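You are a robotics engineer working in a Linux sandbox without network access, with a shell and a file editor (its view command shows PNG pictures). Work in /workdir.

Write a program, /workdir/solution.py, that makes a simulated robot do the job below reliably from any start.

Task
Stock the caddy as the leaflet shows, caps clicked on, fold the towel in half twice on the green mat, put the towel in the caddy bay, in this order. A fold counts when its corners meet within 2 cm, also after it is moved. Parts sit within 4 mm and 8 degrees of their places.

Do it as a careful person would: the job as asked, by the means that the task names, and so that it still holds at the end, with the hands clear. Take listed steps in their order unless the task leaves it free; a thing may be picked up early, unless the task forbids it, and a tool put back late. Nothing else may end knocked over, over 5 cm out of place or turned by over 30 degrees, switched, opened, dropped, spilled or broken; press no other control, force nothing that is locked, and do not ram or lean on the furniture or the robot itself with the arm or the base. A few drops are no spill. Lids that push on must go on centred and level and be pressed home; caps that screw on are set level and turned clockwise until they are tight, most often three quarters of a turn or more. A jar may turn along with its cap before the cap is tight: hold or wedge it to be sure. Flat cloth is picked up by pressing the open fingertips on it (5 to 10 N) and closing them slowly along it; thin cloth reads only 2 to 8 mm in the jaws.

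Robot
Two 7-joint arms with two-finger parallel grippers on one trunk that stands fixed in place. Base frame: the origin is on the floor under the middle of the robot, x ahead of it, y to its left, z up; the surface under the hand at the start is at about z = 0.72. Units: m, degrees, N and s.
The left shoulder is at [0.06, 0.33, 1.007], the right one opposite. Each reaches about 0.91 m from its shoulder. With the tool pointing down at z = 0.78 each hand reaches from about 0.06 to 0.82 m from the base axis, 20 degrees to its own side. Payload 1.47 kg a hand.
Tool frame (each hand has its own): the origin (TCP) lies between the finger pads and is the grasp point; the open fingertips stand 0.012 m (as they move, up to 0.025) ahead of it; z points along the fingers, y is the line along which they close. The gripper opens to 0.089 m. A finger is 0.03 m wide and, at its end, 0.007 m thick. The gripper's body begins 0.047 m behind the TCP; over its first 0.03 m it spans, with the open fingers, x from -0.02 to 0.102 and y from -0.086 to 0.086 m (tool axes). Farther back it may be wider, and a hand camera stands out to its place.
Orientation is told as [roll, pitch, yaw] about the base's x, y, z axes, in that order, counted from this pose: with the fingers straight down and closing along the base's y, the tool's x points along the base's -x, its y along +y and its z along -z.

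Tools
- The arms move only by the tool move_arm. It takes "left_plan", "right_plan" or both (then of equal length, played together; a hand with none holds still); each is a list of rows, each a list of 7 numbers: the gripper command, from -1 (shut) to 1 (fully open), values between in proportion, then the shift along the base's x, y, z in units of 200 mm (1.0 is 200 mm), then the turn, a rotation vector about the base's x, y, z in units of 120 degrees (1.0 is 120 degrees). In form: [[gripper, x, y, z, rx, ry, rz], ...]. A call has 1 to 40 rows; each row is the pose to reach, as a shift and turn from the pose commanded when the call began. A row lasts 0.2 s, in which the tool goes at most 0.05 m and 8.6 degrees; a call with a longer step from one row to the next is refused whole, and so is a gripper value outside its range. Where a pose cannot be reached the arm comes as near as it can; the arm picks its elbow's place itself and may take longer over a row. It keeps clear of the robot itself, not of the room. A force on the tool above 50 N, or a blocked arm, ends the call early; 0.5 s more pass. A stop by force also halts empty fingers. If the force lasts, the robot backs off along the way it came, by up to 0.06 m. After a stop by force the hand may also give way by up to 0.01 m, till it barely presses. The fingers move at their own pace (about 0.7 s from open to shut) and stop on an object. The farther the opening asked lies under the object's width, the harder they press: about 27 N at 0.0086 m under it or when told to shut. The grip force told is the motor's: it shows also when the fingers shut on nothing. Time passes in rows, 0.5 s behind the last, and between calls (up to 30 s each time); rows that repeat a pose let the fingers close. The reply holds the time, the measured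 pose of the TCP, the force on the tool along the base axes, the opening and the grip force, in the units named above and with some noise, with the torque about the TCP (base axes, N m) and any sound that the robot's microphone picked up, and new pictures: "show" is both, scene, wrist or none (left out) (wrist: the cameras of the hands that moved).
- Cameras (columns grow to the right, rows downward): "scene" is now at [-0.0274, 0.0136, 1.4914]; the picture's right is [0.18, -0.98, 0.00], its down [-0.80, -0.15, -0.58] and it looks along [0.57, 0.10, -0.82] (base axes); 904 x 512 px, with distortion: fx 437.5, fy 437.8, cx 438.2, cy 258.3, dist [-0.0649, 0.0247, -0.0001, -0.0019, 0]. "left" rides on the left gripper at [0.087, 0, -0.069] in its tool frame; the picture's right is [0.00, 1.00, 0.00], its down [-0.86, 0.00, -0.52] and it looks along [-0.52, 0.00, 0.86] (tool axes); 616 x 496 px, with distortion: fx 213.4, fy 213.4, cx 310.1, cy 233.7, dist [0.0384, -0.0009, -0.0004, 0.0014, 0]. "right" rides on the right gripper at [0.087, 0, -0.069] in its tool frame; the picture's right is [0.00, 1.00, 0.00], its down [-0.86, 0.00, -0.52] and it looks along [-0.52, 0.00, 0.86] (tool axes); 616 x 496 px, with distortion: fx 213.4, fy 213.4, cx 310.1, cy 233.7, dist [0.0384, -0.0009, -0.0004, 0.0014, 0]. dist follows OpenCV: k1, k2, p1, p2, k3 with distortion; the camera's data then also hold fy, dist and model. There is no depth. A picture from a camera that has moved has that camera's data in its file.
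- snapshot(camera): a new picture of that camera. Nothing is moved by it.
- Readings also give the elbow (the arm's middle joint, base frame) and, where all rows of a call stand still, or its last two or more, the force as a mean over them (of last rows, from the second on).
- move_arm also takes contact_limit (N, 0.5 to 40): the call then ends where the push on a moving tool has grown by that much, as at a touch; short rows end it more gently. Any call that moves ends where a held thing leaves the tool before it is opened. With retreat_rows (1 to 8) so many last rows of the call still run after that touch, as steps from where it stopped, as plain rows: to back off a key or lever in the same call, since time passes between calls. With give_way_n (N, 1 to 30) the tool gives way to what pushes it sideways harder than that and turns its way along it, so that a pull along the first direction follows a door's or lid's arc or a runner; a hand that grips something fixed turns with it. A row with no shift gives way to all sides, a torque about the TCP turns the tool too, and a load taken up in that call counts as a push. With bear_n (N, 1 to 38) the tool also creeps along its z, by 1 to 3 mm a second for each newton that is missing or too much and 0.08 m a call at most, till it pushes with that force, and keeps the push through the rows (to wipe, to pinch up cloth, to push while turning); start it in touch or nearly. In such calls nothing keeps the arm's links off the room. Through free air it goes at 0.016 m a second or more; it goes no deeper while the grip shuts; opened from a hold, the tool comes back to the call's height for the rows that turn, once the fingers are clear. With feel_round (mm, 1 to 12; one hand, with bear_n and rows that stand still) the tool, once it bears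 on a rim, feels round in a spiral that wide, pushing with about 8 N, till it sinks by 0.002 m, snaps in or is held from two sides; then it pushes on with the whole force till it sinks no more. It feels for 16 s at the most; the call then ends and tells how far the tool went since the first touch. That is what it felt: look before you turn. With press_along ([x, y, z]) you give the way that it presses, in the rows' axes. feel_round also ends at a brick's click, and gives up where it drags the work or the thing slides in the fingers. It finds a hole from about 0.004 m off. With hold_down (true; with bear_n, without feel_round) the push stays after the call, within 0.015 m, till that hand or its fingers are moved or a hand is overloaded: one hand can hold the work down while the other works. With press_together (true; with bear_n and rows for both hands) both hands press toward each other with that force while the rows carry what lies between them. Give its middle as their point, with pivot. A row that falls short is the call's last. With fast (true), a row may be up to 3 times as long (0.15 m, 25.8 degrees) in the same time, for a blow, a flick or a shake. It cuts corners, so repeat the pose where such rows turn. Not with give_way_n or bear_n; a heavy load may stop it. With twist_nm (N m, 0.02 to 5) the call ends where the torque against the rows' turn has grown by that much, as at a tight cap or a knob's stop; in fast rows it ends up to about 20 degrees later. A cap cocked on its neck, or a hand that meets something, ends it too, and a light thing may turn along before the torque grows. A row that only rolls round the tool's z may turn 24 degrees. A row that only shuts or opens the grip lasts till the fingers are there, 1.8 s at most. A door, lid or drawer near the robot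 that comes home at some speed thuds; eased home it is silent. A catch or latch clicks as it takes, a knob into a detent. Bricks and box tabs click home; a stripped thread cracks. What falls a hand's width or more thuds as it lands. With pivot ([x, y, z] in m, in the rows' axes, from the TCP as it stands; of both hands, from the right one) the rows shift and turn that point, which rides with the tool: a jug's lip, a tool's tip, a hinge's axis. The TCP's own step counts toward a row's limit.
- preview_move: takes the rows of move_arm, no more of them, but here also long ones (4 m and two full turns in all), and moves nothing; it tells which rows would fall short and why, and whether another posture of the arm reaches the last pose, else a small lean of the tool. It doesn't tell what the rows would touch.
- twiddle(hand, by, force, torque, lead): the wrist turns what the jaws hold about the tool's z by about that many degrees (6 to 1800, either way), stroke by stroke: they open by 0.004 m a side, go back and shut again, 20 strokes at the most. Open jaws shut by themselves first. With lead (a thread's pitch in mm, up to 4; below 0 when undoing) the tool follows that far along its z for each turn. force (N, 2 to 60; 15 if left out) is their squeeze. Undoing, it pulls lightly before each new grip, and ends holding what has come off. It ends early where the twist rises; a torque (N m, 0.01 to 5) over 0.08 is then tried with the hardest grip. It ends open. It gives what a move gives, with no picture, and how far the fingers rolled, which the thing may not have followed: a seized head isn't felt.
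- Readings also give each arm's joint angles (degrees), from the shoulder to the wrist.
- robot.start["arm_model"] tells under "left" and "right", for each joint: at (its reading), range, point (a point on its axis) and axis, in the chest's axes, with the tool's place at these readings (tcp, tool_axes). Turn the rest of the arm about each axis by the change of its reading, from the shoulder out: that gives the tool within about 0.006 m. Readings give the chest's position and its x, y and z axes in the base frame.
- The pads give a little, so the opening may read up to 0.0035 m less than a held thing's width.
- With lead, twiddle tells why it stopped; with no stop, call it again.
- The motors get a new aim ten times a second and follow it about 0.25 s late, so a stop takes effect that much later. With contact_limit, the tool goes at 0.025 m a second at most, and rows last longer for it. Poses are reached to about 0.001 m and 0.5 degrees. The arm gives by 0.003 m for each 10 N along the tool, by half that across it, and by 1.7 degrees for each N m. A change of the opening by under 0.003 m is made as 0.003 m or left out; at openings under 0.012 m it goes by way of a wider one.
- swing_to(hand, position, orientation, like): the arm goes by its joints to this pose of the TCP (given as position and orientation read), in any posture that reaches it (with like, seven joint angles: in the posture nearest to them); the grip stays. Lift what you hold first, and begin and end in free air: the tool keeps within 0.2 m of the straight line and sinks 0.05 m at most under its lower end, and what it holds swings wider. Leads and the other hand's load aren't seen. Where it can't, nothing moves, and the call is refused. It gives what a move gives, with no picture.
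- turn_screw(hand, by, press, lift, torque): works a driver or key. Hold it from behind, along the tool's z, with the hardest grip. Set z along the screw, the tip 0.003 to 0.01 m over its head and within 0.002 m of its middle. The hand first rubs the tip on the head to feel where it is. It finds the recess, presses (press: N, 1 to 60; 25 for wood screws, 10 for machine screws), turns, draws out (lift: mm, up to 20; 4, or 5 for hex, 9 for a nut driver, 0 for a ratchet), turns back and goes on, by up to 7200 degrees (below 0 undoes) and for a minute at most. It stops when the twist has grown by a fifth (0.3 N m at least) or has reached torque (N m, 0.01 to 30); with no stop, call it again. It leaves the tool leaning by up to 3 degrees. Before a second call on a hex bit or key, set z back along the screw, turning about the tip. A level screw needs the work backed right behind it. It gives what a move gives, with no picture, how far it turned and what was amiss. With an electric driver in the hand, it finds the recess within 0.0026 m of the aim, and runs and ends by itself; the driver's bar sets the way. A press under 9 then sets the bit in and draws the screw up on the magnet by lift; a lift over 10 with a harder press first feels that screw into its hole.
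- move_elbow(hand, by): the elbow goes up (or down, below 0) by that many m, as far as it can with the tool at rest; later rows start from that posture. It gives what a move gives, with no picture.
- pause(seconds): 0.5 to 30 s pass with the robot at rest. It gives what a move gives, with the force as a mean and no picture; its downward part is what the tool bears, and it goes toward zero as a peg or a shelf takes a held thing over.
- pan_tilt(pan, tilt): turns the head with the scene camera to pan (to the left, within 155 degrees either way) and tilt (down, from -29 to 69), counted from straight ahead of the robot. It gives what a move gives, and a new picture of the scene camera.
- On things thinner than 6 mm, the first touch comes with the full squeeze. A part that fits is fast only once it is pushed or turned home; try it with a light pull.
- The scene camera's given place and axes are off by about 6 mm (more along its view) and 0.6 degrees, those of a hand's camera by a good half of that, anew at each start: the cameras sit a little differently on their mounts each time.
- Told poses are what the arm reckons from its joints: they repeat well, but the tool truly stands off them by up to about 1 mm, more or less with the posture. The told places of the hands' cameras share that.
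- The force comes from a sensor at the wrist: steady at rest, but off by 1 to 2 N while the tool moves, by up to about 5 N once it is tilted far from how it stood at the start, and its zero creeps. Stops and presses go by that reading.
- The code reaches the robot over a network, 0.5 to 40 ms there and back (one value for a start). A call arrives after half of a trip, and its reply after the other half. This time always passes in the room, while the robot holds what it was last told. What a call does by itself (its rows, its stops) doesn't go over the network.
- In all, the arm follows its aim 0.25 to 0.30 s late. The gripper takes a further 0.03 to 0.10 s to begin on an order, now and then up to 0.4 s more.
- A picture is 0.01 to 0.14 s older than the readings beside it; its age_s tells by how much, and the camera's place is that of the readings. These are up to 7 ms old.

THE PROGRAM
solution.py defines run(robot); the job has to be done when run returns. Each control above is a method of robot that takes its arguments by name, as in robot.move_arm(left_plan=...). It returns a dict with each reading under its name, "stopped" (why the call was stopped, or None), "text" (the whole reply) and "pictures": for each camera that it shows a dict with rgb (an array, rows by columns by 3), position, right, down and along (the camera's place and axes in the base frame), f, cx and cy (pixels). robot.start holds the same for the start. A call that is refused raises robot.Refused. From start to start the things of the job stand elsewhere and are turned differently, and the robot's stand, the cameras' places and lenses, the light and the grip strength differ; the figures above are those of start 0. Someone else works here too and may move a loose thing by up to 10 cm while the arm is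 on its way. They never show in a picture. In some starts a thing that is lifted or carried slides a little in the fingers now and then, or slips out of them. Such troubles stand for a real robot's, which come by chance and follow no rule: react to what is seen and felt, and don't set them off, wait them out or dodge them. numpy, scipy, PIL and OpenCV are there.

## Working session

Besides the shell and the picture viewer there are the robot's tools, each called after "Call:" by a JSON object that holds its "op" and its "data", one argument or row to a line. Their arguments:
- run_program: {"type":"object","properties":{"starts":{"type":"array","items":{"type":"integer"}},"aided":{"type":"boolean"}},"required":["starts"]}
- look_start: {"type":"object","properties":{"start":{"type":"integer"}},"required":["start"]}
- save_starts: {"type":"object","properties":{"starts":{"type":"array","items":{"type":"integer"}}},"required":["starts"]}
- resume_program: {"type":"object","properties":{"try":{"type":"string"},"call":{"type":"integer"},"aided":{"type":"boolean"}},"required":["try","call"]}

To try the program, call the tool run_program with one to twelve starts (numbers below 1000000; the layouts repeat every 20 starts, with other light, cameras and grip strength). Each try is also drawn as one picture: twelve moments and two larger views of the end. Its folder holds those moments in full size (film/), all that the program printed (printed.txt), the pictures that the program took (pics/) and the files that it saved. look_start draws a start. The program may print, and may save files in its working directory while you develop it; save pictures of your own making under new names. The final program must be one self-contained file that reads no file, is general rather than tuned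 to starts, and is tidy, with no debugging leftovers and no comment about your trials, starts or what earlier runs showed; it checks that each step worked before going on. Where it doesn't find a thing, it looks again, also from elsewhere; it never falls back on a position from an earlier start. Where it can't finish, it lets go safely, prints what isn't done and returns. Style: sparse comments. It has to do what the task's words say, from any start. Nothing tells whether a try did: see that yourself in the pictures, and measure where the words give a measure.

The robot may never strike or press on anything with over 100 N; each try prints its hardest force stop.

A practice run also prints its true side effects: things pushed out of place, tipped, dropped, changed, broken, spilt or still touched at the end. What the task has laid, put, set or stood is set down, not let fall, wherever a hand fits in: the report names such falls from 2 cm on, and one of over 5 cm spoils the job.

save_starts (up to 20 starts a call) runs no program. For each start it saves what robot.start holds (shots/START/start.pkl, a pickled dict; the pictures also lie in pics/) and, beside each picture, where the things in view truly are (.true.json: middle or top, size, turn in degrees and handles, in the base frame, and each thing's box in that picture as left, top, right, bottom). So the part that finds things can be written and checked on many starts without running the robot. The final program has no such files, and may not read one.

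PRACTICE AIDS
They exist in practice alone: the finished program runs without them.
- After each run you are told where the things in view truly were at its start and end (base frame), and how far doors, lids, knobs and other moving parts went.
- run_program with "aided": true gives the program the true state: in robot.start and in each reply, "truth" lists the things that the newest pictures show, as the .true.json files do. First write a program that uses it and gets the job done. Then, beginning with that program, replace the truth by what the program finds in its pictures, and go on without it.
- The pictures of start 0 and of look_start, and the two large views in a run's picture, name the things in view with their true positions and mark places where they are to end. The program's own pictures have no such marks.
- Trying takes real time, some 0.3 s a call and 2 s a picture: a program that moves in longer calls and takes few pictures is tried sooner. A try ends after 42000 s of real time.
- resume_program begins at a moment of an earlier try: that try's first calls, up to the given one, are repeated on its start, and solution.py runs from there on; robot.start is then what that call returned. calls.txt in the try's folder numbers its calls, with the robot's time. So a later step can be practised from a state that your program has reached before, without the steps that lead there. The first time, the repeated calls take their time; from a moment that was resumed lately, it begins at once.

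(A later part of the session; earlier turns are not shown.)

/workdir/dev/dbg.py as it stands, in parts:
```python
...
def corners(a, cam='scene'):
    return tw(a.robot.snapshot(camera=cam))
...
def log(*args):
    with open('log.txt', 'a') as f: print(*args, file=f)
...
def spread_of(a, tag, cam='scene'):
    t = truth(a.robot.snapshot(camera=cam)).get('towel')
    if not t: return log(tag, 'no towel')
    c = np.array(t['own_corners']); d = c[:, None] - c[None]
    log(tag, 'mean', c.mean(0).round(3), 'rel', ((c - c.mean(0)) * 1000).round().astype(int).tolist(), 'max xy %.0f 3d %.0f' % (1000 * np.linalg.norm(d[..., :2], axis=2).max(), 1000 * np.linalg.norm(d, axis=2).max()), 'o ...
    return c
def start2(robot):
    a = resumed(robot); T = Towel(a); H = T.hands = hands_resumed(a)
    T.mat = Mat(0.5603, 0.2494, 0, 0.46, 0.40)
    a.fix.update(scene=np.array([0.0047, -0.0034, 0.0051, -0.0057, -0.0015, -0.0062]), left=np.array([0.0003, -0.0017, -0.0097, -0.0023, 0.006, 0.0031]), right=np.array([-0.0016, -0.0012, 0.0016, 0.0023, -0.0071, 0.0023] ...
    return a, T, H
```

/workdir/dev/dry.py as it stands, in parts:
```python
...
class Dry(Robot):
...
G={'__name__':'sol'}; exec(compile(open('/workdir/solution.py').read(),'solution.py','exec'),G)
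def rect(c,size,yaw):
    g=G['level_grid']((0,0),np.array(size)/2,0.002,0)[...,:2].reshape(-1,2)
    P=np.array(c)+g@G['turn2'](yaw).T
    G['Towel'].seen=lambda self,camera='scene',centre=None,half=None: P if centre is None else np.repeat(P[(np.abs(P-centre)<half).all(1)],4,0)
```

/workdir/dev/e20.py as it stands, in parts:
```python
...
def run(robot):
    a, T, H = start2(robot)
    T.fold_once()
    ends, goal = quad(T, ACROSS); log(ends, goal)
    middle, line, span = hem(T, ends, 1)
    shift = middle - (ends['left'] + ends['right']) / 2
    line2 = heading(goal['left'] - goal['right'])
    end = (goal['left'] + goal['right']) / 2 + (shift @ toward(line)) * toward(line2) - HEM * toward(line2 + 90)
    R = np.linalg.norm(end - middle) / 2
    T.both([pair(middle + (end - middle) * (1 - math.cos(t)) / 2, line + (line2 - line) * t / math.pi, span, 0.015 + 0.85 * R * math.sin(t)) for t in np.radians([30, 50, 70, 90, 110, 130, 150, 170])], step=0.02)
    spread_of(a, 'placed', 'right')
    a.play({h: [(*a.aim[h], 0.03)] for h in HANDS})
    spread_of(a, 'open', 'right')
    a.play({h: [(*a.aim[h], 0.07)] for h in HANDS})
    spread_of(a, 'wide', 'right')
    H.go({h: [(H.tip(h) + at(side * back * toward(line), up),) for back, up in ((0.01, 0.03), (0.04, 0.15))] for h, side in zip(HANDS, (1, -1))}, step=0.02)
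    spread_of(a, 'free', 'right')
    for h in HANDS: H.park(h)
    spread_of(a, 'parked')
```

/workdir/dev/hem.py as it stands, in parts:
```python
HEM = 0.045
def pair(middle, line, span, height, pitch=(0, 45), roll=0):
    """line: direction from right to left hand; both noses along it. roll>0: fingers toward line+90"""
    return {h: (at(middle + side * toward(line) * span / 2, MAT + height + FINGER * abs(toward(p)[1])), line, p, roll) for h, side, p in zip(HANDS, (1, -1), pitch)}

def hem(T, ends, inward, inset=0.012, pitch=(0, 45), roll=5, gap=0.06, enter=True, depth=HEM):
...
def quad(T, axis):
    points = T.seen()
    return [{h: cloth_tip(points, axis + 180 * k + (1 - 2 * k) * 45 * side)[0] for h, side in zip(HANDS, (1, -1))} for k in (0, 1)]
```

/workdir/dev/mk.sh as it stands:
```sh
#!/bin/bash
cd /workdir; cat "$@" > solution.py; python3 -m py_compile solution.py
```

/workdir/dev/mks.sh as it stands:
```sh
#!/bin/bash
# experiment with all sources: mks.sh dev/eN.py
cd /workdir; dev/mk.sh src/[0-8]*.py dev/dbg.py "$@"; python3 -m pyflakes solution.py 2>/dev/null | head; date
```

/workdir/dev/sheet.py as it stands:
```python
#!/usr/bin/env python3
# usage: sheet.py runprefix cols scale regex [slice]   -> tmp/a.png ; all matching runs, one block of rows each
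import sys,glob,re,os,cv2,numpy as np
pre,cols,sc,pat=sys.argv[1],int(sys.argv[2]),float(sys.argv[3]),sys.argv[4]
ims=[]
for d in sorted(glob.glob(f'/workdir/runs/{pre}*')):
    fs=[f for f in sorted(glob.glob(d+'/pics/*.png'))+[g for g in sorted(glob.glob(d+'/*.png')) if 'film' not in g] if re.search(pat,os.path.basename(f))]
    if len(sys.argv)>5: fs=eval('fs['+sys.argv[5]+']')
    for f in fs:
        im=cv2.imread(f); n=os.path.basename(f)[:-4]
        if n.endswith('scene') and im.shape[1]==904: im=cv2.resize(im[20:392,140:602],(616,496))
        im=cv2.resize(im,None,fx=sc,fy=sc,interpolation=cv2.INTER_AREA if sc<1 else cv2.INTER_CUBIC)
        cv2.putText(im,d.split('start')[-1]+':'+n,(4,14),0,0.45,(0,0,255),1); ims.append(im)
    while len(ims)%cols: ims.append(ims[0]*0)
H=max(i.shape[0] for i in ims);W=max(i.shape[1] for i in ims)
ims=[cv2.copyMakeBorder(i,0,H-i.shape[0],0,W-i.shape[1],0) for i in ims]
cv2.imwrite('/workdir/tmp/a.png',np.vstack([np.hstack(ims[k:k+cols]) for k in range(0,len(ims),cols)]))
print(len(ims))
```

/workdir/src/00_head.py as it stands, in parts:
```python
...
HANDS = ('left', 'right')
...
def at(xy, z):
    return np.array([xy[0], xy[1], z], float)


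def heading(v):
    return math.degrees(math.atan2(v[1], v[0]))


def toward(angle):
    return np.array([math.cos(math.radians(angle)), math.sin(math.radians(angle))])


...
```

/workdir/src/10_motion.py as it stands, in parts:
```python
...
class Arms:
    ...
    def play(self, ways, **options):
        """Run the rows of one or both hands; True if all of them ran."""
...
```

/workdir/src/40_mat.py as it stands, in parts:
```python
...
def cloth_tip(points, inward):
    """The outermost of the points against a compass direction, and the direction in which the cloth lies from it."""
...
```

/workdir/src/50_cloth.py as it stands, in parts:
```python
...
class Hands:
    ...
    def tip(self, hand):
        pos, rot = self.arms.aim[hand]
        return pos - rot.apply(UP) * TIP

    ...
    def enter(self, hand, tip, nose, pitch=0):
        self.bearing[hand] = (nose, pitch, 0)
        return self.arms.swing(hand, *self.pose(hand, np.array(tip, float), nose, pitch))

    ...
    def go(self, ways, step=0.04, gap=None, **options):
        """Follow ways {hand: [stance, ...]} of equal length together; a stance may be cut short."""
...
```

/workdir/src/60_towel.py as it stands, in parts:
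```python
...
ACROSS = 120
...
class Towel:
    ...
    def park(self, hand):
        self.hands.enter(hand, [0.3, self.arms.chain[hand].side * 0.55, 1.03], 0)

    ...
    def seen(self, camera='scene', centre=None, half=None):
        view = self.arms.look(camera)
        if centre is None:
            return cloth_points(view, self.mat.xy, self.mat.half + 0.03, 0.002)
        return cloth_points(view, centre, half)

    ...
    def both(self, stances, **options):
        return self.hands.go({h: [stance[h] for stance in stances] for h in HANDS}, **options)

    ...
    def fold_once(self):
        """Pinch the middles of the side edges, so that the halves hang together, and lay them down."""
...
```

```bash
cd /workdir; cat runs/027_start2/log.txt | cut -c1-330; python dev/sheet.py 027 4 0.62 'png' 2:
```

```text
fold 1 {'left': array([0.35467686, 0.38996918]), 'right': array([0.3443, 0.0974])} {'left': array([0.53496667, 0.37806667]), 'right': array([0.52563333, 0.09806667])} 88.0908475670036
 up l t165.4 z0.7848 F[0.6, 0.9, 1.5] o0.0024 g24.0 
 up r t165.4 z0.7821 F[-0.3, 0.2, -0.1] o0.0029 g10.9 
{'left': 0.0024, 'right': 0.0029}
   towel [[0.687, 0.38, 0.723], [0.667, 0.087, 0.733], [0.38, 0.084, 0.723], [0.376, 0.382, 0.723]] open 0.86 top 0.776 sides [0.311 0.294 0.287 0.298]
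span 0.25363656432284565
   towel [[0.551, 0.427, 0.763], [0.707, 0.184, 0.774], [0.701, 0.174, 0.772], [0.549, 0.427, 0.762]] open 0.09 top 0.942 sides [0.002 0.289 0.012 0.295]
   towel [[0.512, 0.405, 0.727], [0.65, 0.145, 0.735], [0.653, 0.144, 0.726], [0.508, 0.405, 0.726]] open 0.48 top 0.754 sides [0.004 0.294 0.01  0.299]
   towel [[0.512, 0.405, 0.726], [0.65, 0.146, 0.734], [0.653, 0.144, 0.725], [0.508, 0.405, 0.725]] open 0.51 top 0.735 sides [0.004 0.294 0.01  0.299]
{'left': array([0.65465219, 0.14666421]), 'right': array([0.49944484, 0.06703046])} {'left': array([0.51744589, 0.4009913 ]), 'right': array([0.36594484, 0.32212353])}
   !! 190.8 ['stopped in row 10 (right hand): the force on the tool passed its limit at 71 N (the readings are from after the stop); the commanded pose is now the measured one'] [[19, 37, -1, 91, -3, 55, 48], [34, 25, 6, 115, -114, 6, 123]]
touch l t192.3 z0.795 F[-0.7, 0.2, -0.1] o0.0605 g0.1 
touch r t192.3 z0.8312 F[-1.2, 0.2, 1.3] o0.0601 g0.0 
   towel [[0.512, 0.405, 0.726], [0.65, 0.146, 0.734], [0.653, 0.144, 0.725], [0.508, 0.405, 0.725]] open 0.51 top 0.735 sides [0.004 0.294 0.01  0.299]
up l t197.8 z0.7995 F[-0.2, 0.2, -0.5] o0.0 g18.3 
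up r t197.8 z0.8382 F[-1.1, -0.6, 0.2] o0.0 g17.6 
   towel [[0.512, 0.405, 0.726], [0.65, 0.146, 0.734], [0.653, 0.144, 0.725], [0.508, 0.405, 0.725]] open 0.51 top 0.735 sides [0.004 0.294 0.01  0.299]
placed mean [0.581 0.275 0.728] rel [[-69, 130, -2], [69, -129, 6], [72, -131, -3], [-73, 130, -3]] max xy 299 3d 299 open 0.51 top 0.735 o 0.0 0.0
open mean [0.581 0.275 0.728] rel [[-69, 130, -2], [69, -129, 6], [72, -131, -3], [-73, 130, -3]] max xy 299 3d 299 open 0.51 top 0.735 o 0.0299 0.0299
wide mean [0.581 0.275 0.728] rel [[-69, 130, -2], [69, -129, 6], [72, -131, -3], [-73, 130, -3]] max xy 299 3d 299 open 0.51 top 0.735 o 0.07 0.07
free mean [0.581 0.275 0.728] rel [[-69, 130, -2], [69, -129, 6], [72, -131, -3], [-73, 130, -3]] max xy 299 3d 299 open 0.51 top 0.735 o 0.07 0.07
parked mean [0.581 0.275 0.728] rel [[-69, 130, -2], [69, -129, 6], [72, -131, -3], [-73, 130, -3]] max xy 299 3d 299 open 0.51 top 0.735 o 0.07 0.07
12
```

View /workdir/tmp/a.png

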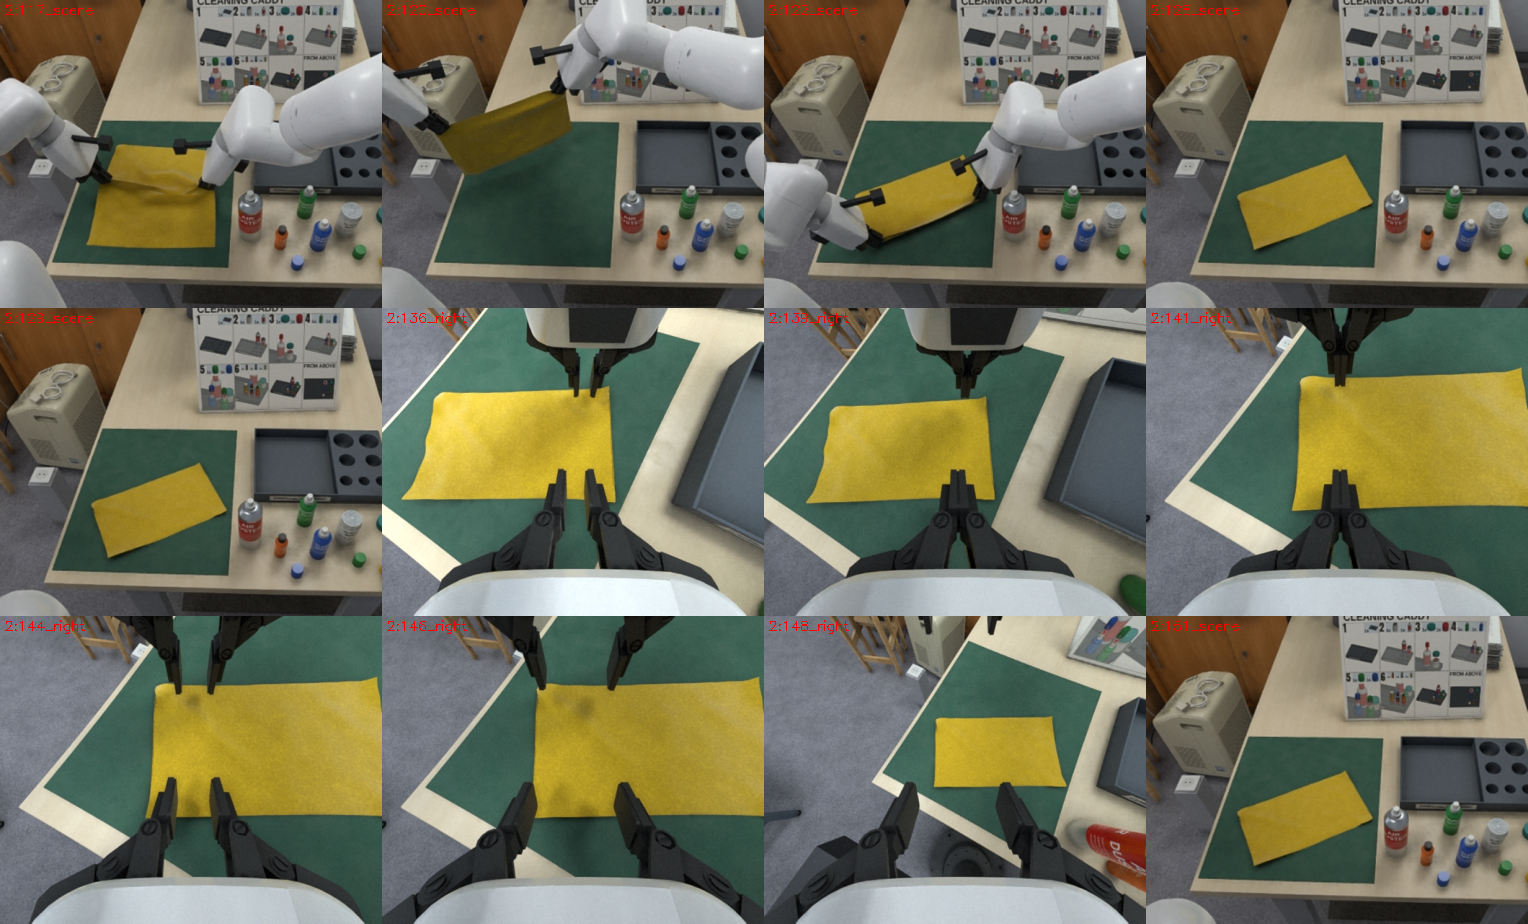

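```bash
cd /workdir; sed -n 1,45p src/20_caddy.py; grep -n "swing_to\|snapshot" runs/027_start2/calls.txt | sed -n '/^10[0-9]/p'
```

```text
# ---------------------------------------------------------------- the caddy

# Caddy axes: u toward the row of large holes, v toward the bay. Holes as (u, v, radius), after the leaflet.
HOLES = {
    'can': (0.072, -0.0693, 0.0277), 'pot': (0.072, -0.1395, 0.0267),
    'blue bottle': (0.0, -0.0693, 0.0207), 'green bottle': (0.0, -0.1395, 0.0207),
    'swab tube': (-0.0701, -0.0571, 0.0155), 'brush': (-0.0701, -0.1032, 0.0135), 'remover': (-0.0701, -0.1493, 0.0155),
}
CADDY_HALF = np.array([0.116, 0.175])
CADDY_TOP = TABLE + 0.036
CADDY_FLOOR = TABLE + 0.005
PLATE = np.array([0.0, -0.104])
BAY = np.array([0.0, 0.070])
BAY_HALF = np.array([0.111, 0.1])


class Caddy:
    def __init__(self, x, y, yaw):
        self.xy, self.yaw = np.array([x, y], float), float(yaw)

    def world(self, uv):
        return self.xy + np.asarray(uv, float) @ turn2(self.yaw).T

    def local(self, xy):
        return (np.asarray(xy, float) - self.xy) @ turn2(self.yaw)

    def hole(self, name):
        return self.world(HOLES[name][:2])

    def ground(self, xy):
        """The height of what a thing at these places rests on."""
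        uv = self.local(xy)
        sunk = (np.abs(uv - BAY) < BAY_HALF).all(-1)
        return np.where((np.abs(uv) > CADDY_HALF).any(-1), TABLE, np.where(sunk, CADDY_FLOOR, CADDY_TOP))


def lifted(xy, z):
    return np.concatenate([xy, np.broadcast_to(z, xy.shape[:-1])[..., None]], -1)


def level_grid(centre, half, cell, z):
    xs, ys = (np.arange(c - h, c + h + cell / 2, cell) for c, h in zip(centre, np.broadcast_to(half, 2)))
    return lifted(np.stack(np.meshgrid(xs, ys, indexing='ij'), -1), z)

102:102 179.2 s swing_to
103:103 181.2 s swing_to
104:104 181.2 s snapshot
105:105 181.2 s snapshot
106:106 184.4 s swing_to
107:107 188.4 s swing_to
```

```bash
cd /workdir; cat >> dev/hem.py <<'E'

def clear_can(T):
    a, H = T.arms, T.hands
    H.enter('right', [0.42, 0.004, 0.95], 0)
    H.go({'right': [(np.array([0.42, 0.004, 0.815]),)]}, gap=0.085)
    H.go({'right': [(np.array([0.42, 0.004, 0.815]),)]}, gap=0.04)
    H.go({'right': [(np.array([0.42, 0.004, 0.95]),), (np.array([0.721, -0.2453, 0.95]),), (np.array([0.721, -0.2453, 0.86]),)]})
    H.go({'right': [(np.array([0.721, -0.2453, 0.821]),)]}, contact_limit=5)
    H.go({'right': [(H.tip('right'),)]}, gap=0.085)
    H.go({'right': [(np.array([0.721, -0.2453, 0.97]),)]})
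E
python - <<'E'
s=open('/workdir/dev/e20.py').read()
s=open('/workdir/dev/hem.py').read()+s[s.index('\ndef run'):]
s=s.replace("    T.fold_once()\n    ends, goal = quad(T, ACROSS); log(ends, goal)\n","    ends, goal = quad(T, ACROSS); log(ends, goal)\n    clear_can(T)\n")
open('/workdir/dev/e20.py','w').write(s)
E
dev/mks.sh dev/e20.py; cat > tmp/d.py <<'E'
exec(open('/workdir/dev/dry.py').read()); rect((0.5,0.235),(0.3,0.18),120)
G['run'](Dry()); print([l[:300] for l in open('log.txt') if '!!' in l])
E
python tmp/d.py
```

```text
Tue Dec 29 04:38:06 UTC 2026
[]
```

Call:
{"op": "resume_program", "data": {
  "try": "027_start2",
  "call": 104,
  "aided": true
}}

```text
start 2: the program ran to its end; ended at 231 s after 28 calls; force stops 0; side effects: none; picture: runs/028_start2/film.png
truly, at the start (base frame, m): cleaning caddy middle [0.645, -0.17, 0.738], turned -88.0 degrees; air duster can middle [0.42, 0.004, 0.8], turned -12.0 degrees; wipes pot middle [0.436, -0.22, 0.761], turned 5.0 degrees; blue spray bottle middle [0.393, -0.152, 0.772], turned -2.0 degrees; green spray bottle middle [0.479, -0.127, 0.772], turned -2.0 degrees; swab tube middle [0.351, -0.301, 0.759], turned 92.0 degrees; keyboard brush middle [0.384, -0.356, 0.76], turned -135.0 degrees; label remover bottle middle [0.39, -0.065, 0.757], turned 38.0 degrees; blue spray cap middle [0.34, -0.101, 0.733], turned 177.0 degrees; green spray cap middle [0.37, -0.242, 0.733], turned -146.0 degrees; red spray cap middle [0.327, -0.353, 0.733], turned -12.0 degrees; teal pot lid middle [0.472, -0.326, 0.728], turned -70.0 degrees; towel middle [0.505, 0.295, 0.74], its own corners [[0.535, 0.346, 0.723], [0.598, 0.261, 0.76], [0.581, 0.204, 0.723], [0.371, 0.29, 0.723]],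 30% lying open; green mat top [0.56, 0.25, 0.722], turned -90.0 degrees; caddy bay top [0.643, -0.1, 0.725], turned -88.0 degrees
truly, at the end (base frame, m): cleaning caddy middle [0.649, -0.176, 0.738], turned -90.0 degrees; air duster can middle [0.722, -0.245, 0.806], turned -12.0 degrees; wipes pot middle [0.436, -0.22, 0.761], turned 5.0 degrees; blue spray bottle middle [0.393, -0.152, 0.772], turned -2.0 degrees; green spray bottle middle [0.479, -0.127, 0.772], turned -2.0 degrees; swab tube middle [0.351, -0.301, 0.759], turned 92.0 degrees; keyboard brush middle [0.384, -0.356, 0.76], turned -135.0 degrees; label remover bottle middle [0.39, -0.065, 0.757], turned 38.0 degrees; blue spray cap middle [0.34, -0.101, 0.733], turned 177.0 degrees; green spray cap middle [0.37, -0.242, 0.733], turned -146.0 degrees; red spray cap middle [0.327, -0.353, 0.733], turned -12.0 degrees; teal pot lid middle [0.472, -0.326, 0.728], turned -70.0 degrees; towel middle [0.471, 0.305, 0.728], its own corners [[0.511, 0.404, 0.726], [0.528, 0.348, 0.764], [0.535, 0.341, 0.75], [0.508, 0.405, 0.725]], 24% lying open; green mat top [0.56, 0.25, 0.722], turned -90.0 degrees; caddy bay top [0.649, -0.106, 0.725], turned -90.0 degrees
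```

```bash
cd /workdir; cat runs/028_start2/log.txt | cut -c1-330; python dev/sheet.py 028 4 0.62 'png' 2:
```

```text
{'left': array([0.6543958 , 0.14777824]), 'right': array([0.49943158, 0.06702837])} {'left': array([0.51798372, 0.40078528]), 'right': array([0.36594063, 0.32213817])}
touch l t206.8 z0.7451 F[-1.9, -1.1, 3.9] o0.0607 g1.2 
touch r t206.8 z0.7511 F[-0.9, 0.2, 4.4] o0.0596 g0.9 
   towel [[0.512, 0.405, 0.726], [0.626, 0.167, 0.756], [0.639, 0.171, 0.726], [0.508, 0.405, 0.725]] open 0.47 top 0.756 sides [0.004 0.266 0.033 0.268]
up l t216.1 z0.7686 F[-0.1, 0.2, -0.3] o0.0044 g4.3 
up r t216.1 z0.7752 F[-0.8, -0.2, 0.3] o0.0048 g4.7 
   towel [[0.512, 0.405, 0.726], [0.621, 0.17, 0.776], [0.635, 0.178, 0.748], [0.508, 0.405, 0.725]] open 0.46 top 0.776 sides [0.004 0.264 0.032 0.261]
placed mean [0.52  0.38  0.747] rel [[-8, 24, -22], [3, -27, 37], [17, -22, 9], [-12, 25, -22]] max xy 54 3d 79 open 0.25 top 0.784 o 0.0044 0.0048
open mean [0.52  0.376 0.743] rel [[-9, 28, -17], [6, -25, 24], [15, -33, 12], [-12, 29, -18]] max xy 68 3d 74 open 0.24 top 0.767 o 0.0304 0.0297
wide mean [0.521 0.374 0.741] rel [[-10, 30, -15], [7, -27, 23], [14, -33, 9], [-13, 31, -16]] max xy 69 3d 74 open 0.24 top 0.764 o 0.0704 0.0695
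free mean [0.521 0.374 0.741] rel [[-10, 30, -15], [7, -27, 23], [14, -33, 9], [-13, 31, -16]] max xy 69 3d 74 open 0.24 top 0.764 o 0.0704 0.0695
parked mean [0.521 0.374 0.741] rel [[-10, 30, -15], [7, -27, 23], [14, -33, 9], [-13, 31, -16]] max xy 69 3d 74 open 0.24 top 0.764 o 0.0704 0.0695
8
```

View /workdir/tmp/a.png

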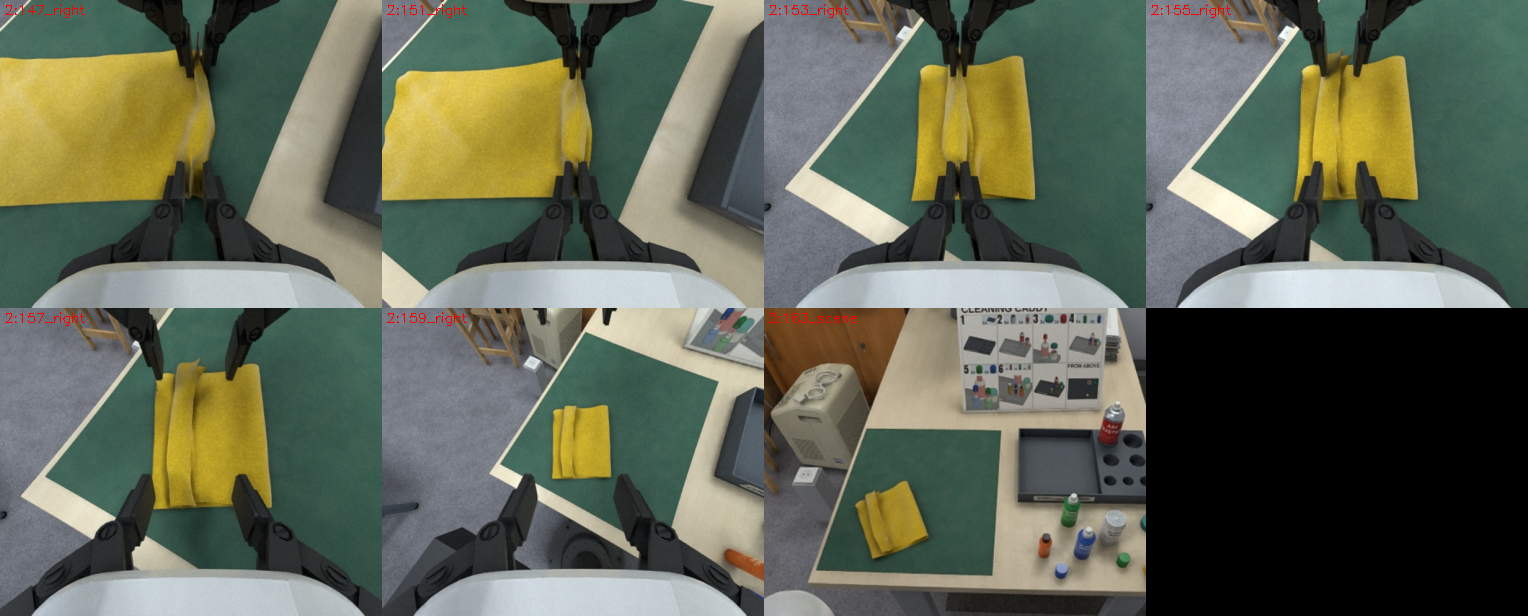

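```bash
cd /workdir; tail -12 runs/028_start2/calls.txt | tr '\n' ';'; cat dev/hem.py - > dev/e21.py <<'E'

def run(robot):
    a, T, H = start2(robot)
    line = heading(H.tip('left') - H.tip('right'))
    log(H.tip('left'), H.tip('right'), H.bearing, line)
    middle, span = (H.tip('left') + H.tip('right'))[:2] / 2, T.span()
    way = toward(line + 90)
    a.play({h: [(*a.aim[h], 0.05)] for h in HANDS})
    for s in (0.0, 0.025, 0.05, 0.08):
        T.both([pair(middle + s * way, line, span, 0.015)], step=0.01)
        spread_of(a, f'comb {s}', 'right')
    H.go({h: [(H.tip(h) + at(side * back * toward(line), up),) for back, up in ((0.01, 0.03), (0.04, 0.15))] for h, side in zip(HANDS, (1, -1))}, step=0.02)
    spread_of(a, 'free', 'right')
    for h in HANDS: H.park(h)
    spread_of(a, 'parked')
E
dev/mks.sh dev/e21.py
```

```text
121 216.1 s snapshot;122 220.0 s move_arm;123 220.0 s snapshot;124 221.2 s move_arm;125 221.2 s snapshot;126 222.3 s move_arm;127 222.3 s snapshot;128 224.7 s move_arm;129 224.7 s snapshot;130 226.8 s swing_to;131 230.8 s swing_to;132 230.8 s snapshot;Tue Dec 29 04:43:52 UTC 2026
```

Call:
{"op": "resume_program", "data": {
  "try": "028_start2",
  "call": 122,
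  "aided": true
}}

```text
start 2: the program ran to its end; ended at 232 s after 14 calls; force stops 0; side effects: none; picture: runs/029_start2/film.png
truly, at the start (base frame, m): cleaning caddy middle [0.645, -0.17, 0.738], turned -88.0 degrees; air duster can middle [0.42, 0.004, 0.8], turned -12.0 degrees; wipes pot middle [0.436, -0.22, 0.761], turned 5.0 degrees; blue spray bottle middle [0.393, -0.152, 0.772], turned -2.0 degrees; green spray bottle middle [0.479, -0.127, 0.772], turned -2.0 degrees; swab tube middle [0.351, -0.301, 0.759], turned 92.0 degrees; keyboard brush middle [0.384, -0.356, 0.76], turned -135.0 degrees; label remover bottle middle [0.39, -0.065, 0.757], turned 38.0 degrees; blue spray cap middle [0.34, -0.101, 0.733], turned 177.0 degrees; green spray cap middle [0.37, -0.242, 0.733], turned -146.0 degrees; red spray cap middle [0.327, -0.353, 0.733], turned -12.0 degrees; teal pot lid middle [0.472, -0.326, 0.728], turned -70.0 degrees; towel middle [0.505, 0.295, 0.74], its own corners [[0.535, 0.346, 0.723], [0.598, 0.261, 0.76], [0.581, 0.204, 0.723], [0.371, 0.29, 0.723]], 30% lying open; green mat top [0.56, 0.25, 0.722], turned -90.0 degrees; caddy bay top [0.643, -0.1, 0.725], turned -88.0 degrees
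truly, at the end (base frame, m): cleaning caddy middle [0.649, -0.176, 0.738], turned -90.0 degrees; air duster can middle [0.722, -0.245, 0.806], turned -12.0 degrees; wipes pot middle [0.436, -0.22, 0.761], turned 5.0 degrees; blue spray bottle middle [0.393, -0.152, 0.772], turned -2.0 degrees; green spray bottle middle [0.479, -0.127, 0.772], turned -2.0 degrees; swab tube middle [0.351, -0.301, 0.759], turned 92.0 degrees; keyboard brush middle [0.384, -0.356, 0.76], turned -135.0 degrees; label remover bottle middle [0.39, -0.065, 0.757], turned 38.0 degrees; blue spray cap middle [0.34, -0.101, 0.733], turned 177.0 degrees; green spray cap middle [0.37, -0.242, 0.733], turned -146.0 degrees; red spray cap middle [0.327, -0.353, 0.733], turned -12.0 degrees; teal pot lid middle [0.472, -0.326, 0.728], turned -70.0 degrees; towel middle [0.468, 0.31, 0.727], its own corners [[0.511, 0.405, 0.724], [0.499, 0.418, 0.723], [0.509, 0.409, 0.743], [0.508, 0.406, 0.723]], 27% lying open; green mat top [0.56, 0.25, 0.722], turned -90.0 degrees; caddy bay top [0.649, -0.106, 0.725], turned -90.0 degrees
```

```bash
cd /workdir; cat runs/029_start2/log.txt | cut -c1-330; python dev/sheet.py 029 3 0.7 'png' 1:
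```

```text
[0.51613915 0.3488159  0.75220034] [0.40535758 0.29159714 0.76123012] {'left': (np.float64(27.7), np.float64(-0.0), np.float64(0.3)), 'right': (np.float64(27.6), np.float64(44.7), np.float64(0.1))} 27.316381702319557
comb 0.0 mean [0.521 0.374 0.741] rel [[-10, 30, -15], [8, -26, 22], [14, -34, 9], [-13, 31, -16]] max xy 70 3d 75 open 0.24 top 0.763 o 0.0499 0.0499
comb 0.025 mean [0.511 0.397 0.745] rel [[0, 7, -19], [-6, 0, 20], [9, -18, 20], [-3, 9, -20]] max xy 30 3d 50 open 0.24 top 0.765 o 0.0499 0.0499
comb 0.05 mean [0.508 0.404 0.736] rel [[3, -1, -12], [-9, 11, -1], [7, -12, 23], [0, 1, -12]] max xy 28 3d 38 open 0.25 top 0.76 o 0.0499 0.0499
comb 0.08 mean [0.507 0.41  0.727] rel [[4, -5, -3], [-8, 8, -4], [2, 1, 12], [1, -4, -4]] max xy 18 3d 20 open 0.26 top 0.748 o 0.0499 0.0499
free mean [0.507 0.41  0.728] rel [[4, -4, -4], [-8, 9, -5], [2, -1, 15], [1, -3, -5]] max xy 18 3d 24 open 0.27 top 0.746 o 0.0499 0.0499
   !! swing failed left [0.3   0.55  1.055] [  0.   0. 180.]
parked mean [0.507 0.41  0.728] rel [[4, -4, -4], [-8, 9, -5], [2, -1, 15], [1, -3, -5]] max xy 18 3d 24 open 0.27 top 0.746 o 0.0499 0.0499
6
```

View /workdir/tmp/a.png

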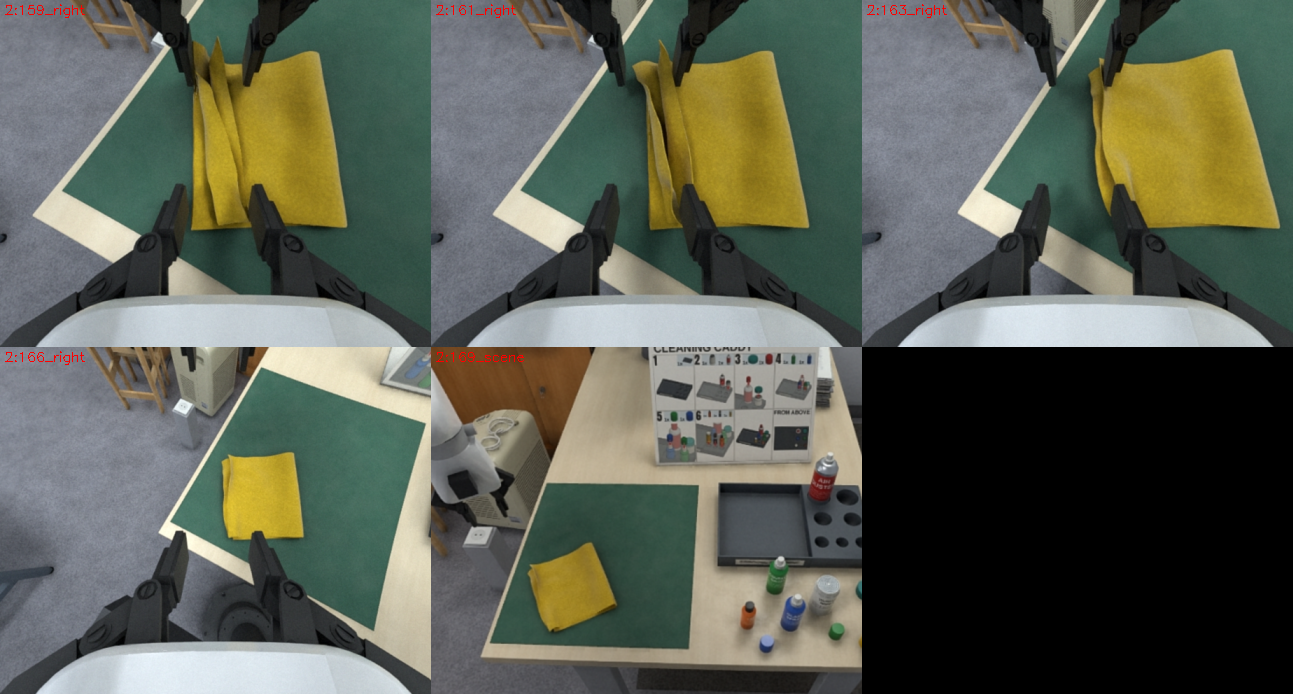

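```bash
cd /workdir
python - <<'E'
import cv2,numpy as np
d='/workdir/runs/029_start2/pics/'
ims=[cv2.imread(d+'161_right.png')[50:350,200:500],cv2.imread(d+'163_right.png')[50:350,250:550],cv2.imread(d+'166_right.png')[130:290,295:455],cv2.imread(d+'169_scene.png')[215:335,230:350]]
cv2.imwrite('/workdir/tmp/a.png',np.hstack([cv2.resize(i,(450,450),interpolation=cv2.INTER_CUBIC) for i in ims]))
E
sed -n '100,122p' runs/028_start2/calls.txt | tr '\n' ';'
```

```text
100 176.0 s move_arm;101 177.3 s move_arm;102 179.2 s swing_to;103 181.2 s swing_to;104 181.2 s snapshot;105 181.2 s snapshot;106 184.5 s swing_to;107 186.5 s move_arm;108 187.7 s move_arm;109 191.7 s move_arm;110 193.8 s move_arm;111 194.9 s move_arm;112 196.3 s move_arm;113 199.4 s swing_to;114 201.7 s swing_to;115 205.2 s move_arm;116 206.8 s move_arm;117 209.1 s move_arm;118 209.1 s snapshot;119 215.2 s move_arm;120 216.1 s move_arm;121 216.1 s snapshot;122 220.0 s move_arm;
```

View /workdir/tmp/a.png

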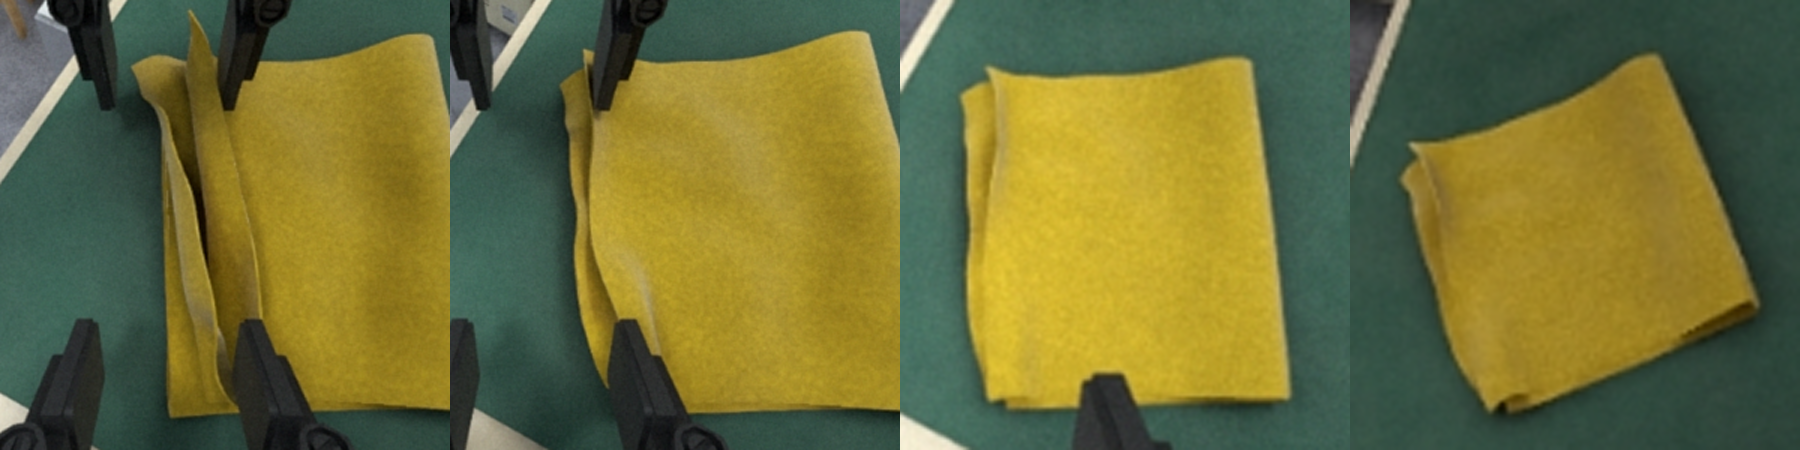

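```bash
cd /workdir; cat dev/hem.py - > dev/e22.py <<'E'

def comb(T, middle, line, span, way, pitch, height, reach, gap=0.04):
    a = T.arms
    a.play({h: [(*a.aim[h], gap)] for h in HANDS})
    T.both([pair(middle, line, span, height + 0.004, pitch), pair(middle + reach * way, line, span, height, pitch)], step=0.01)

def run(robot):
    a, T, H = start2(robot)
    line = heading(H.tip('left') - H.tip('right'))
    middle, span = (H.tip('left') + H.tip('right'))[:2] / 2, T.span()
    way = toward(line + 90)
    T.both([pair(middle - 0.01 * way, line, span, 0.025)], step=0.01)
    comb(T, middle - 0.01 * way, line, span, way, (0, 45), 0.012, 0.095)
    spread_of(a, 'combed', 'right')
    P = (-25, 20)
    T.both([pair(middle + 0.085 * way, line, span, 0.06), pair(middle + 0.02 * way, line, span + 0.04, 0.08, P)], step=0.02, gap=0.06)
    spread_of(a, 'free', 'right')
    points = T.seen('right', middle - 0.03 * way, 0.16)
    ends = {h: cloth_tip(points, line - 90 - 45 * side)[0] for h, side in zip(HANDS, (1, -1))}
    log(ends)
    middle, line, span = hem(T, ends, -1, pitch=P, enter=False, roll=7)
    spread_of(a, 'held', 'right')
    way = toward(line - 90)
    bay = np.array([0.649, -0.106])
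    Q = (-25, 0)
    T.both([pair(middle + 0.04 * way, line, span, 0.1, P), pair(middle + 0.09 * way, line, span, 0.2, P),
            pair(bay + [0.06, 0.12], 80, span, 0.2, Q), pair(bay + [0.09, 0], 90, span, 0.16, Q)], step=0.03)
    corners(a); corners(a, 'right')
    T.both([pair(bay + [u, 0], 90, span, z, Q) for u, z in ((0.09, 0.125), (0.07, 0.1), (0.02, 0.055), (-0.01, 0.022))], step=0.015)
    spread_of(a, 'laid', 'right')
    a.play({h: [(a.aim[h][0] - [g / 2, 0, 0], a.aim[h][1], g) for g in np.linspace(0.01, 0.03, 4)] for h in HANDS})
    spread_of(a, 'open', 'right')
    T.both([pair(bay + [-0.08, 0], 90, span, 0.017, Q)], step=0.01)
    spread_of(a, 'combed', 'right')
    T.both([pair(bay + [-0.08, 0], 90, span, 0.1, Q), pair(bay + [-0.1, 0.05], 90, span + 0.1, 0.25, Q)])
    spread_of(a, 'free', 'right')
    for h in HANDS: H.park(h)
    spread_of(a, 'parked')
E
dev/mks.sh dev/e22.py; cat > tmp/d.py <<'E'
exec(open('/workdir/dev/dry.py').read()); rect((0.47,0.305),(0.15,0.18),120)
r=Dry(); a,T,H=G['start2'](r); 
for h,s in G['pair'](np.array([.46,.32]),27,.125,.03).items(): H.enter(h,*s[:3])
r.start=dict(r.start,**r.r)
G['run'](r); print([l[:300] for l in open('log.txt') if '!!' in l])
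E
python tmp/d.py
```

```text
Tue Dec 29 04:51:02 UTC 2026
[]
```

Call:
{"op": "resume_program", "data": {
  "try": "028_start2",
  "call": 122,
  "aided": true
}}

```text
start 2: the program ran to its end; ended at 263 s after 29 calls; force stops 0; side effects: none; picture: runs/030_start2/film.png
truly, at the start (base frame, m): cleaning caddy middle [0.645, -0.17, 0.738], turned -88.0 degrees; air duster can middle [0.42, 0.004, 0.8], turned -12.0 degrees; wipes pot middle [0.436, -0.22, 0.761], turned 5.0 degrees; blue spray bottle middle [0.393, -0.152, 0.772], turned -2.0 degrees; green spray bottle middle [0.479, -0.127, 0.772], turned -2.0 degrees; swab tube middle [0.351, -0.301, 0.759], turned 92.0 degrees; keyboard brush middle [0.384, -0.356, 0.76], turned -135.0 degrees; label remover bottle middle [0.39, -0.065, 0.757], turned 38.0 degrees; blue spray cap middle [0.34, -0.101, 0.733], turned 177.0 degrees; green spray cap middle [0.37, -0.242, 0.733], turned -146.0 degrees; red spray cap middle [0.327, -0.353, 0.733], turned -12.0 degrees; teal pot lid middle [0.472, -0.326, 0.728], turned -70.0 degrees; towel middle [0.505, 0.295, 0.74], its own corners [[0.535, 0.346, 0.723], [0.598, 0.261, 0.76], [0.581, 0.204, 0.723], [0.371, 0.29, 0.723]], 30% lying open; green mat top [0.56, 0.25, 0.722], turned -90.0 degrees; caddy bay top [0.643, -0.1, 0.725], turned -88.0 degrees
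truly, at the end (base frame, m): cleaning caddy middle [0.649, -0.176, 0.738], turned -90.0 degrees; air duster can middle [0.722, -0.245, 0.806], turned -12.0 degrees; wipes pot middle [0.436, -0.22, 0.761], turned 5.0 degrees; blue spray bottle middle [0.393, -0.152, 0.772], turned -2.0 degrees; green spray bottle middle [0.479, -0.127, 0.772], turned -2.0 degrees; swab tube middle [0.351, -0.301, 0.759], turned 92.0 degrees; keyboard brush middle [0.384, -0.356, 0.76], turned -135.0 degrees; label remover bottle middle [0.39, -0.065, 0.757], turned 38.0 degrees; blue spray cap middle [0.34, -0.101, 0.733], turned 177.0 degrees; green spray cap middle [0.37, -0.242, 0.733], turned -146.0 degrees; red spray cap middle [0.327, -0.353, 0.733], turned -12.0 degrees; teal pot lid middle [0.472, -0.326, 0.728], turned -70.0 degrees; towel middle [0.658, -0.118, 0.732], its own corners [[0.602, -0.026, 0.726], [0.578, -0.026, 0.726], [0.585, -0.021, 0.74], [0.693, -0.135, 0.726]], 27% lying open; green mat top [0.56, 0.25, 0.722], turned -90.0 degrees; caddy bay top [0.649, -0.106, 0.725], turned -90.0 degrees
```

```bash
cd /workdir; cat runs/030_start2/log.txt | cut -c1-330; python dev/sheet.py 030 4 0.62 'png' 1:
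```

```text
combed mean [0.509 0.407 0.729] rel [[2, -1, -5], [-7, 12, -6], [7, -9, 17], [-1, -1, -6]] max xy 25 3d 34 open 0.27 top 0.746 o 0.0405 0.0396
free mean [0.509 0.407 0.729] rel [[2, -1, -5], [-7, 12, -6], [7, -9, 17], [-1, -1, -6]] max xy 25 3d 34 open 0.27 top 0.746 o 0.0605 0.0596
{'left': array([0.50666609, 0.41666527]), 'right': array([0.35643471, 0.32673816])}
touch l t230.1 z0.7514 F[-0.4, -0.2, 5.5] o0.0605 g1.0 
touch r t230.1 z0.7503 F[-2.5, -1.3, 4.6] o0.0605 g0.7 
   towel [[0.52, 0.384, 0.725], [0.519, 0.385, 0.724], [0.526, 0.384, 0.747], [0.512, 0.388, 0.722]] open 0.23 top 0.747 sides [0.009 0.002 0.024 0.029]
up l t240.7 z0.7772 F[0.9, 0.3, 0.6] o0.004 g23.3 
up r t240.7 z0.7726 F[-0.6, -0.6, 0.2] o0.0044 g23.9 
   towel [[0.523, 0.382, 0.746], [0.522, 0.382, 0.748], [0.525, 0.385, 0.769], [0.502, 0.399, 0.728]] open 0.22 top 0.769 sides [0.032 0.002 0.021 0.049]
held mean [0.518 0.387 0.748] rel [[5, -5, -2], [4, -5, 0], [7, -2, 21], [-16, 12, -20]] max xy 27 3d 49 open 0.22 top 0.769 o 0.004 0.0044
   towel [[0.731, -0.025, 0.874], [0.737, -0.023, 0.879], [0.735, -0.016, 0.9], [0.716, -0.153, 0.727]] open 0.1 top 0.903 sides [0.195 0.008 0.022 0.221]
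   towel [[0.73, -0.024, 0.874], [0.737, -0.023, 0.879], [0.735, -0.016, 0.9], [0.716, -0.153, 0.727]] open 0.1 top 0.903 sides [0.196 0.009 0.022 0.221]
laid mean [ 0.653 -0.051  0.744] rel [[-21, 27, -6], [-16, 27, 1], [-15, 33, 22], [51, -86, -18]] max xy 136 3d 142 open 0.2 top 0.766 o 0.004 0.004
open mean [ 0.644 -0.051  0.731] rel [[-9, 28, -5], [-29, 26, -5], [-21, 31, 16], [60, -86, -5]] max xy 144 3d 144 open 0.24 top 0.759 o 0.0297 0.0297
combed mean [ 0.62  -0.049  0.729] rel [[-10, 26, -3], [-35, 27, -3], [-26, 33, 10], [73, -87, -3]] max xy 157 3d 157 open 0.26 top 0.746 o 0.0297 0.0297
free mean [ 0.614 -0.052  0.73 ] rel [[-12, 26, -4], [-36, 26, -4], [-29, 31, 10], [79, -83, -4]] max xy 158 3d 158 open 0.27 top 0.747 o 0.0297 0.0297
parked mean [ 0.614 -0.052  0.73 ] rel [[-12, 26, -4], [-36, 26, -4], [-29, 31, 10], [79, -83, -4]] max xy 158 3d 158 open 0.27 top 0.747 o 0.0297 0.0297
12
```

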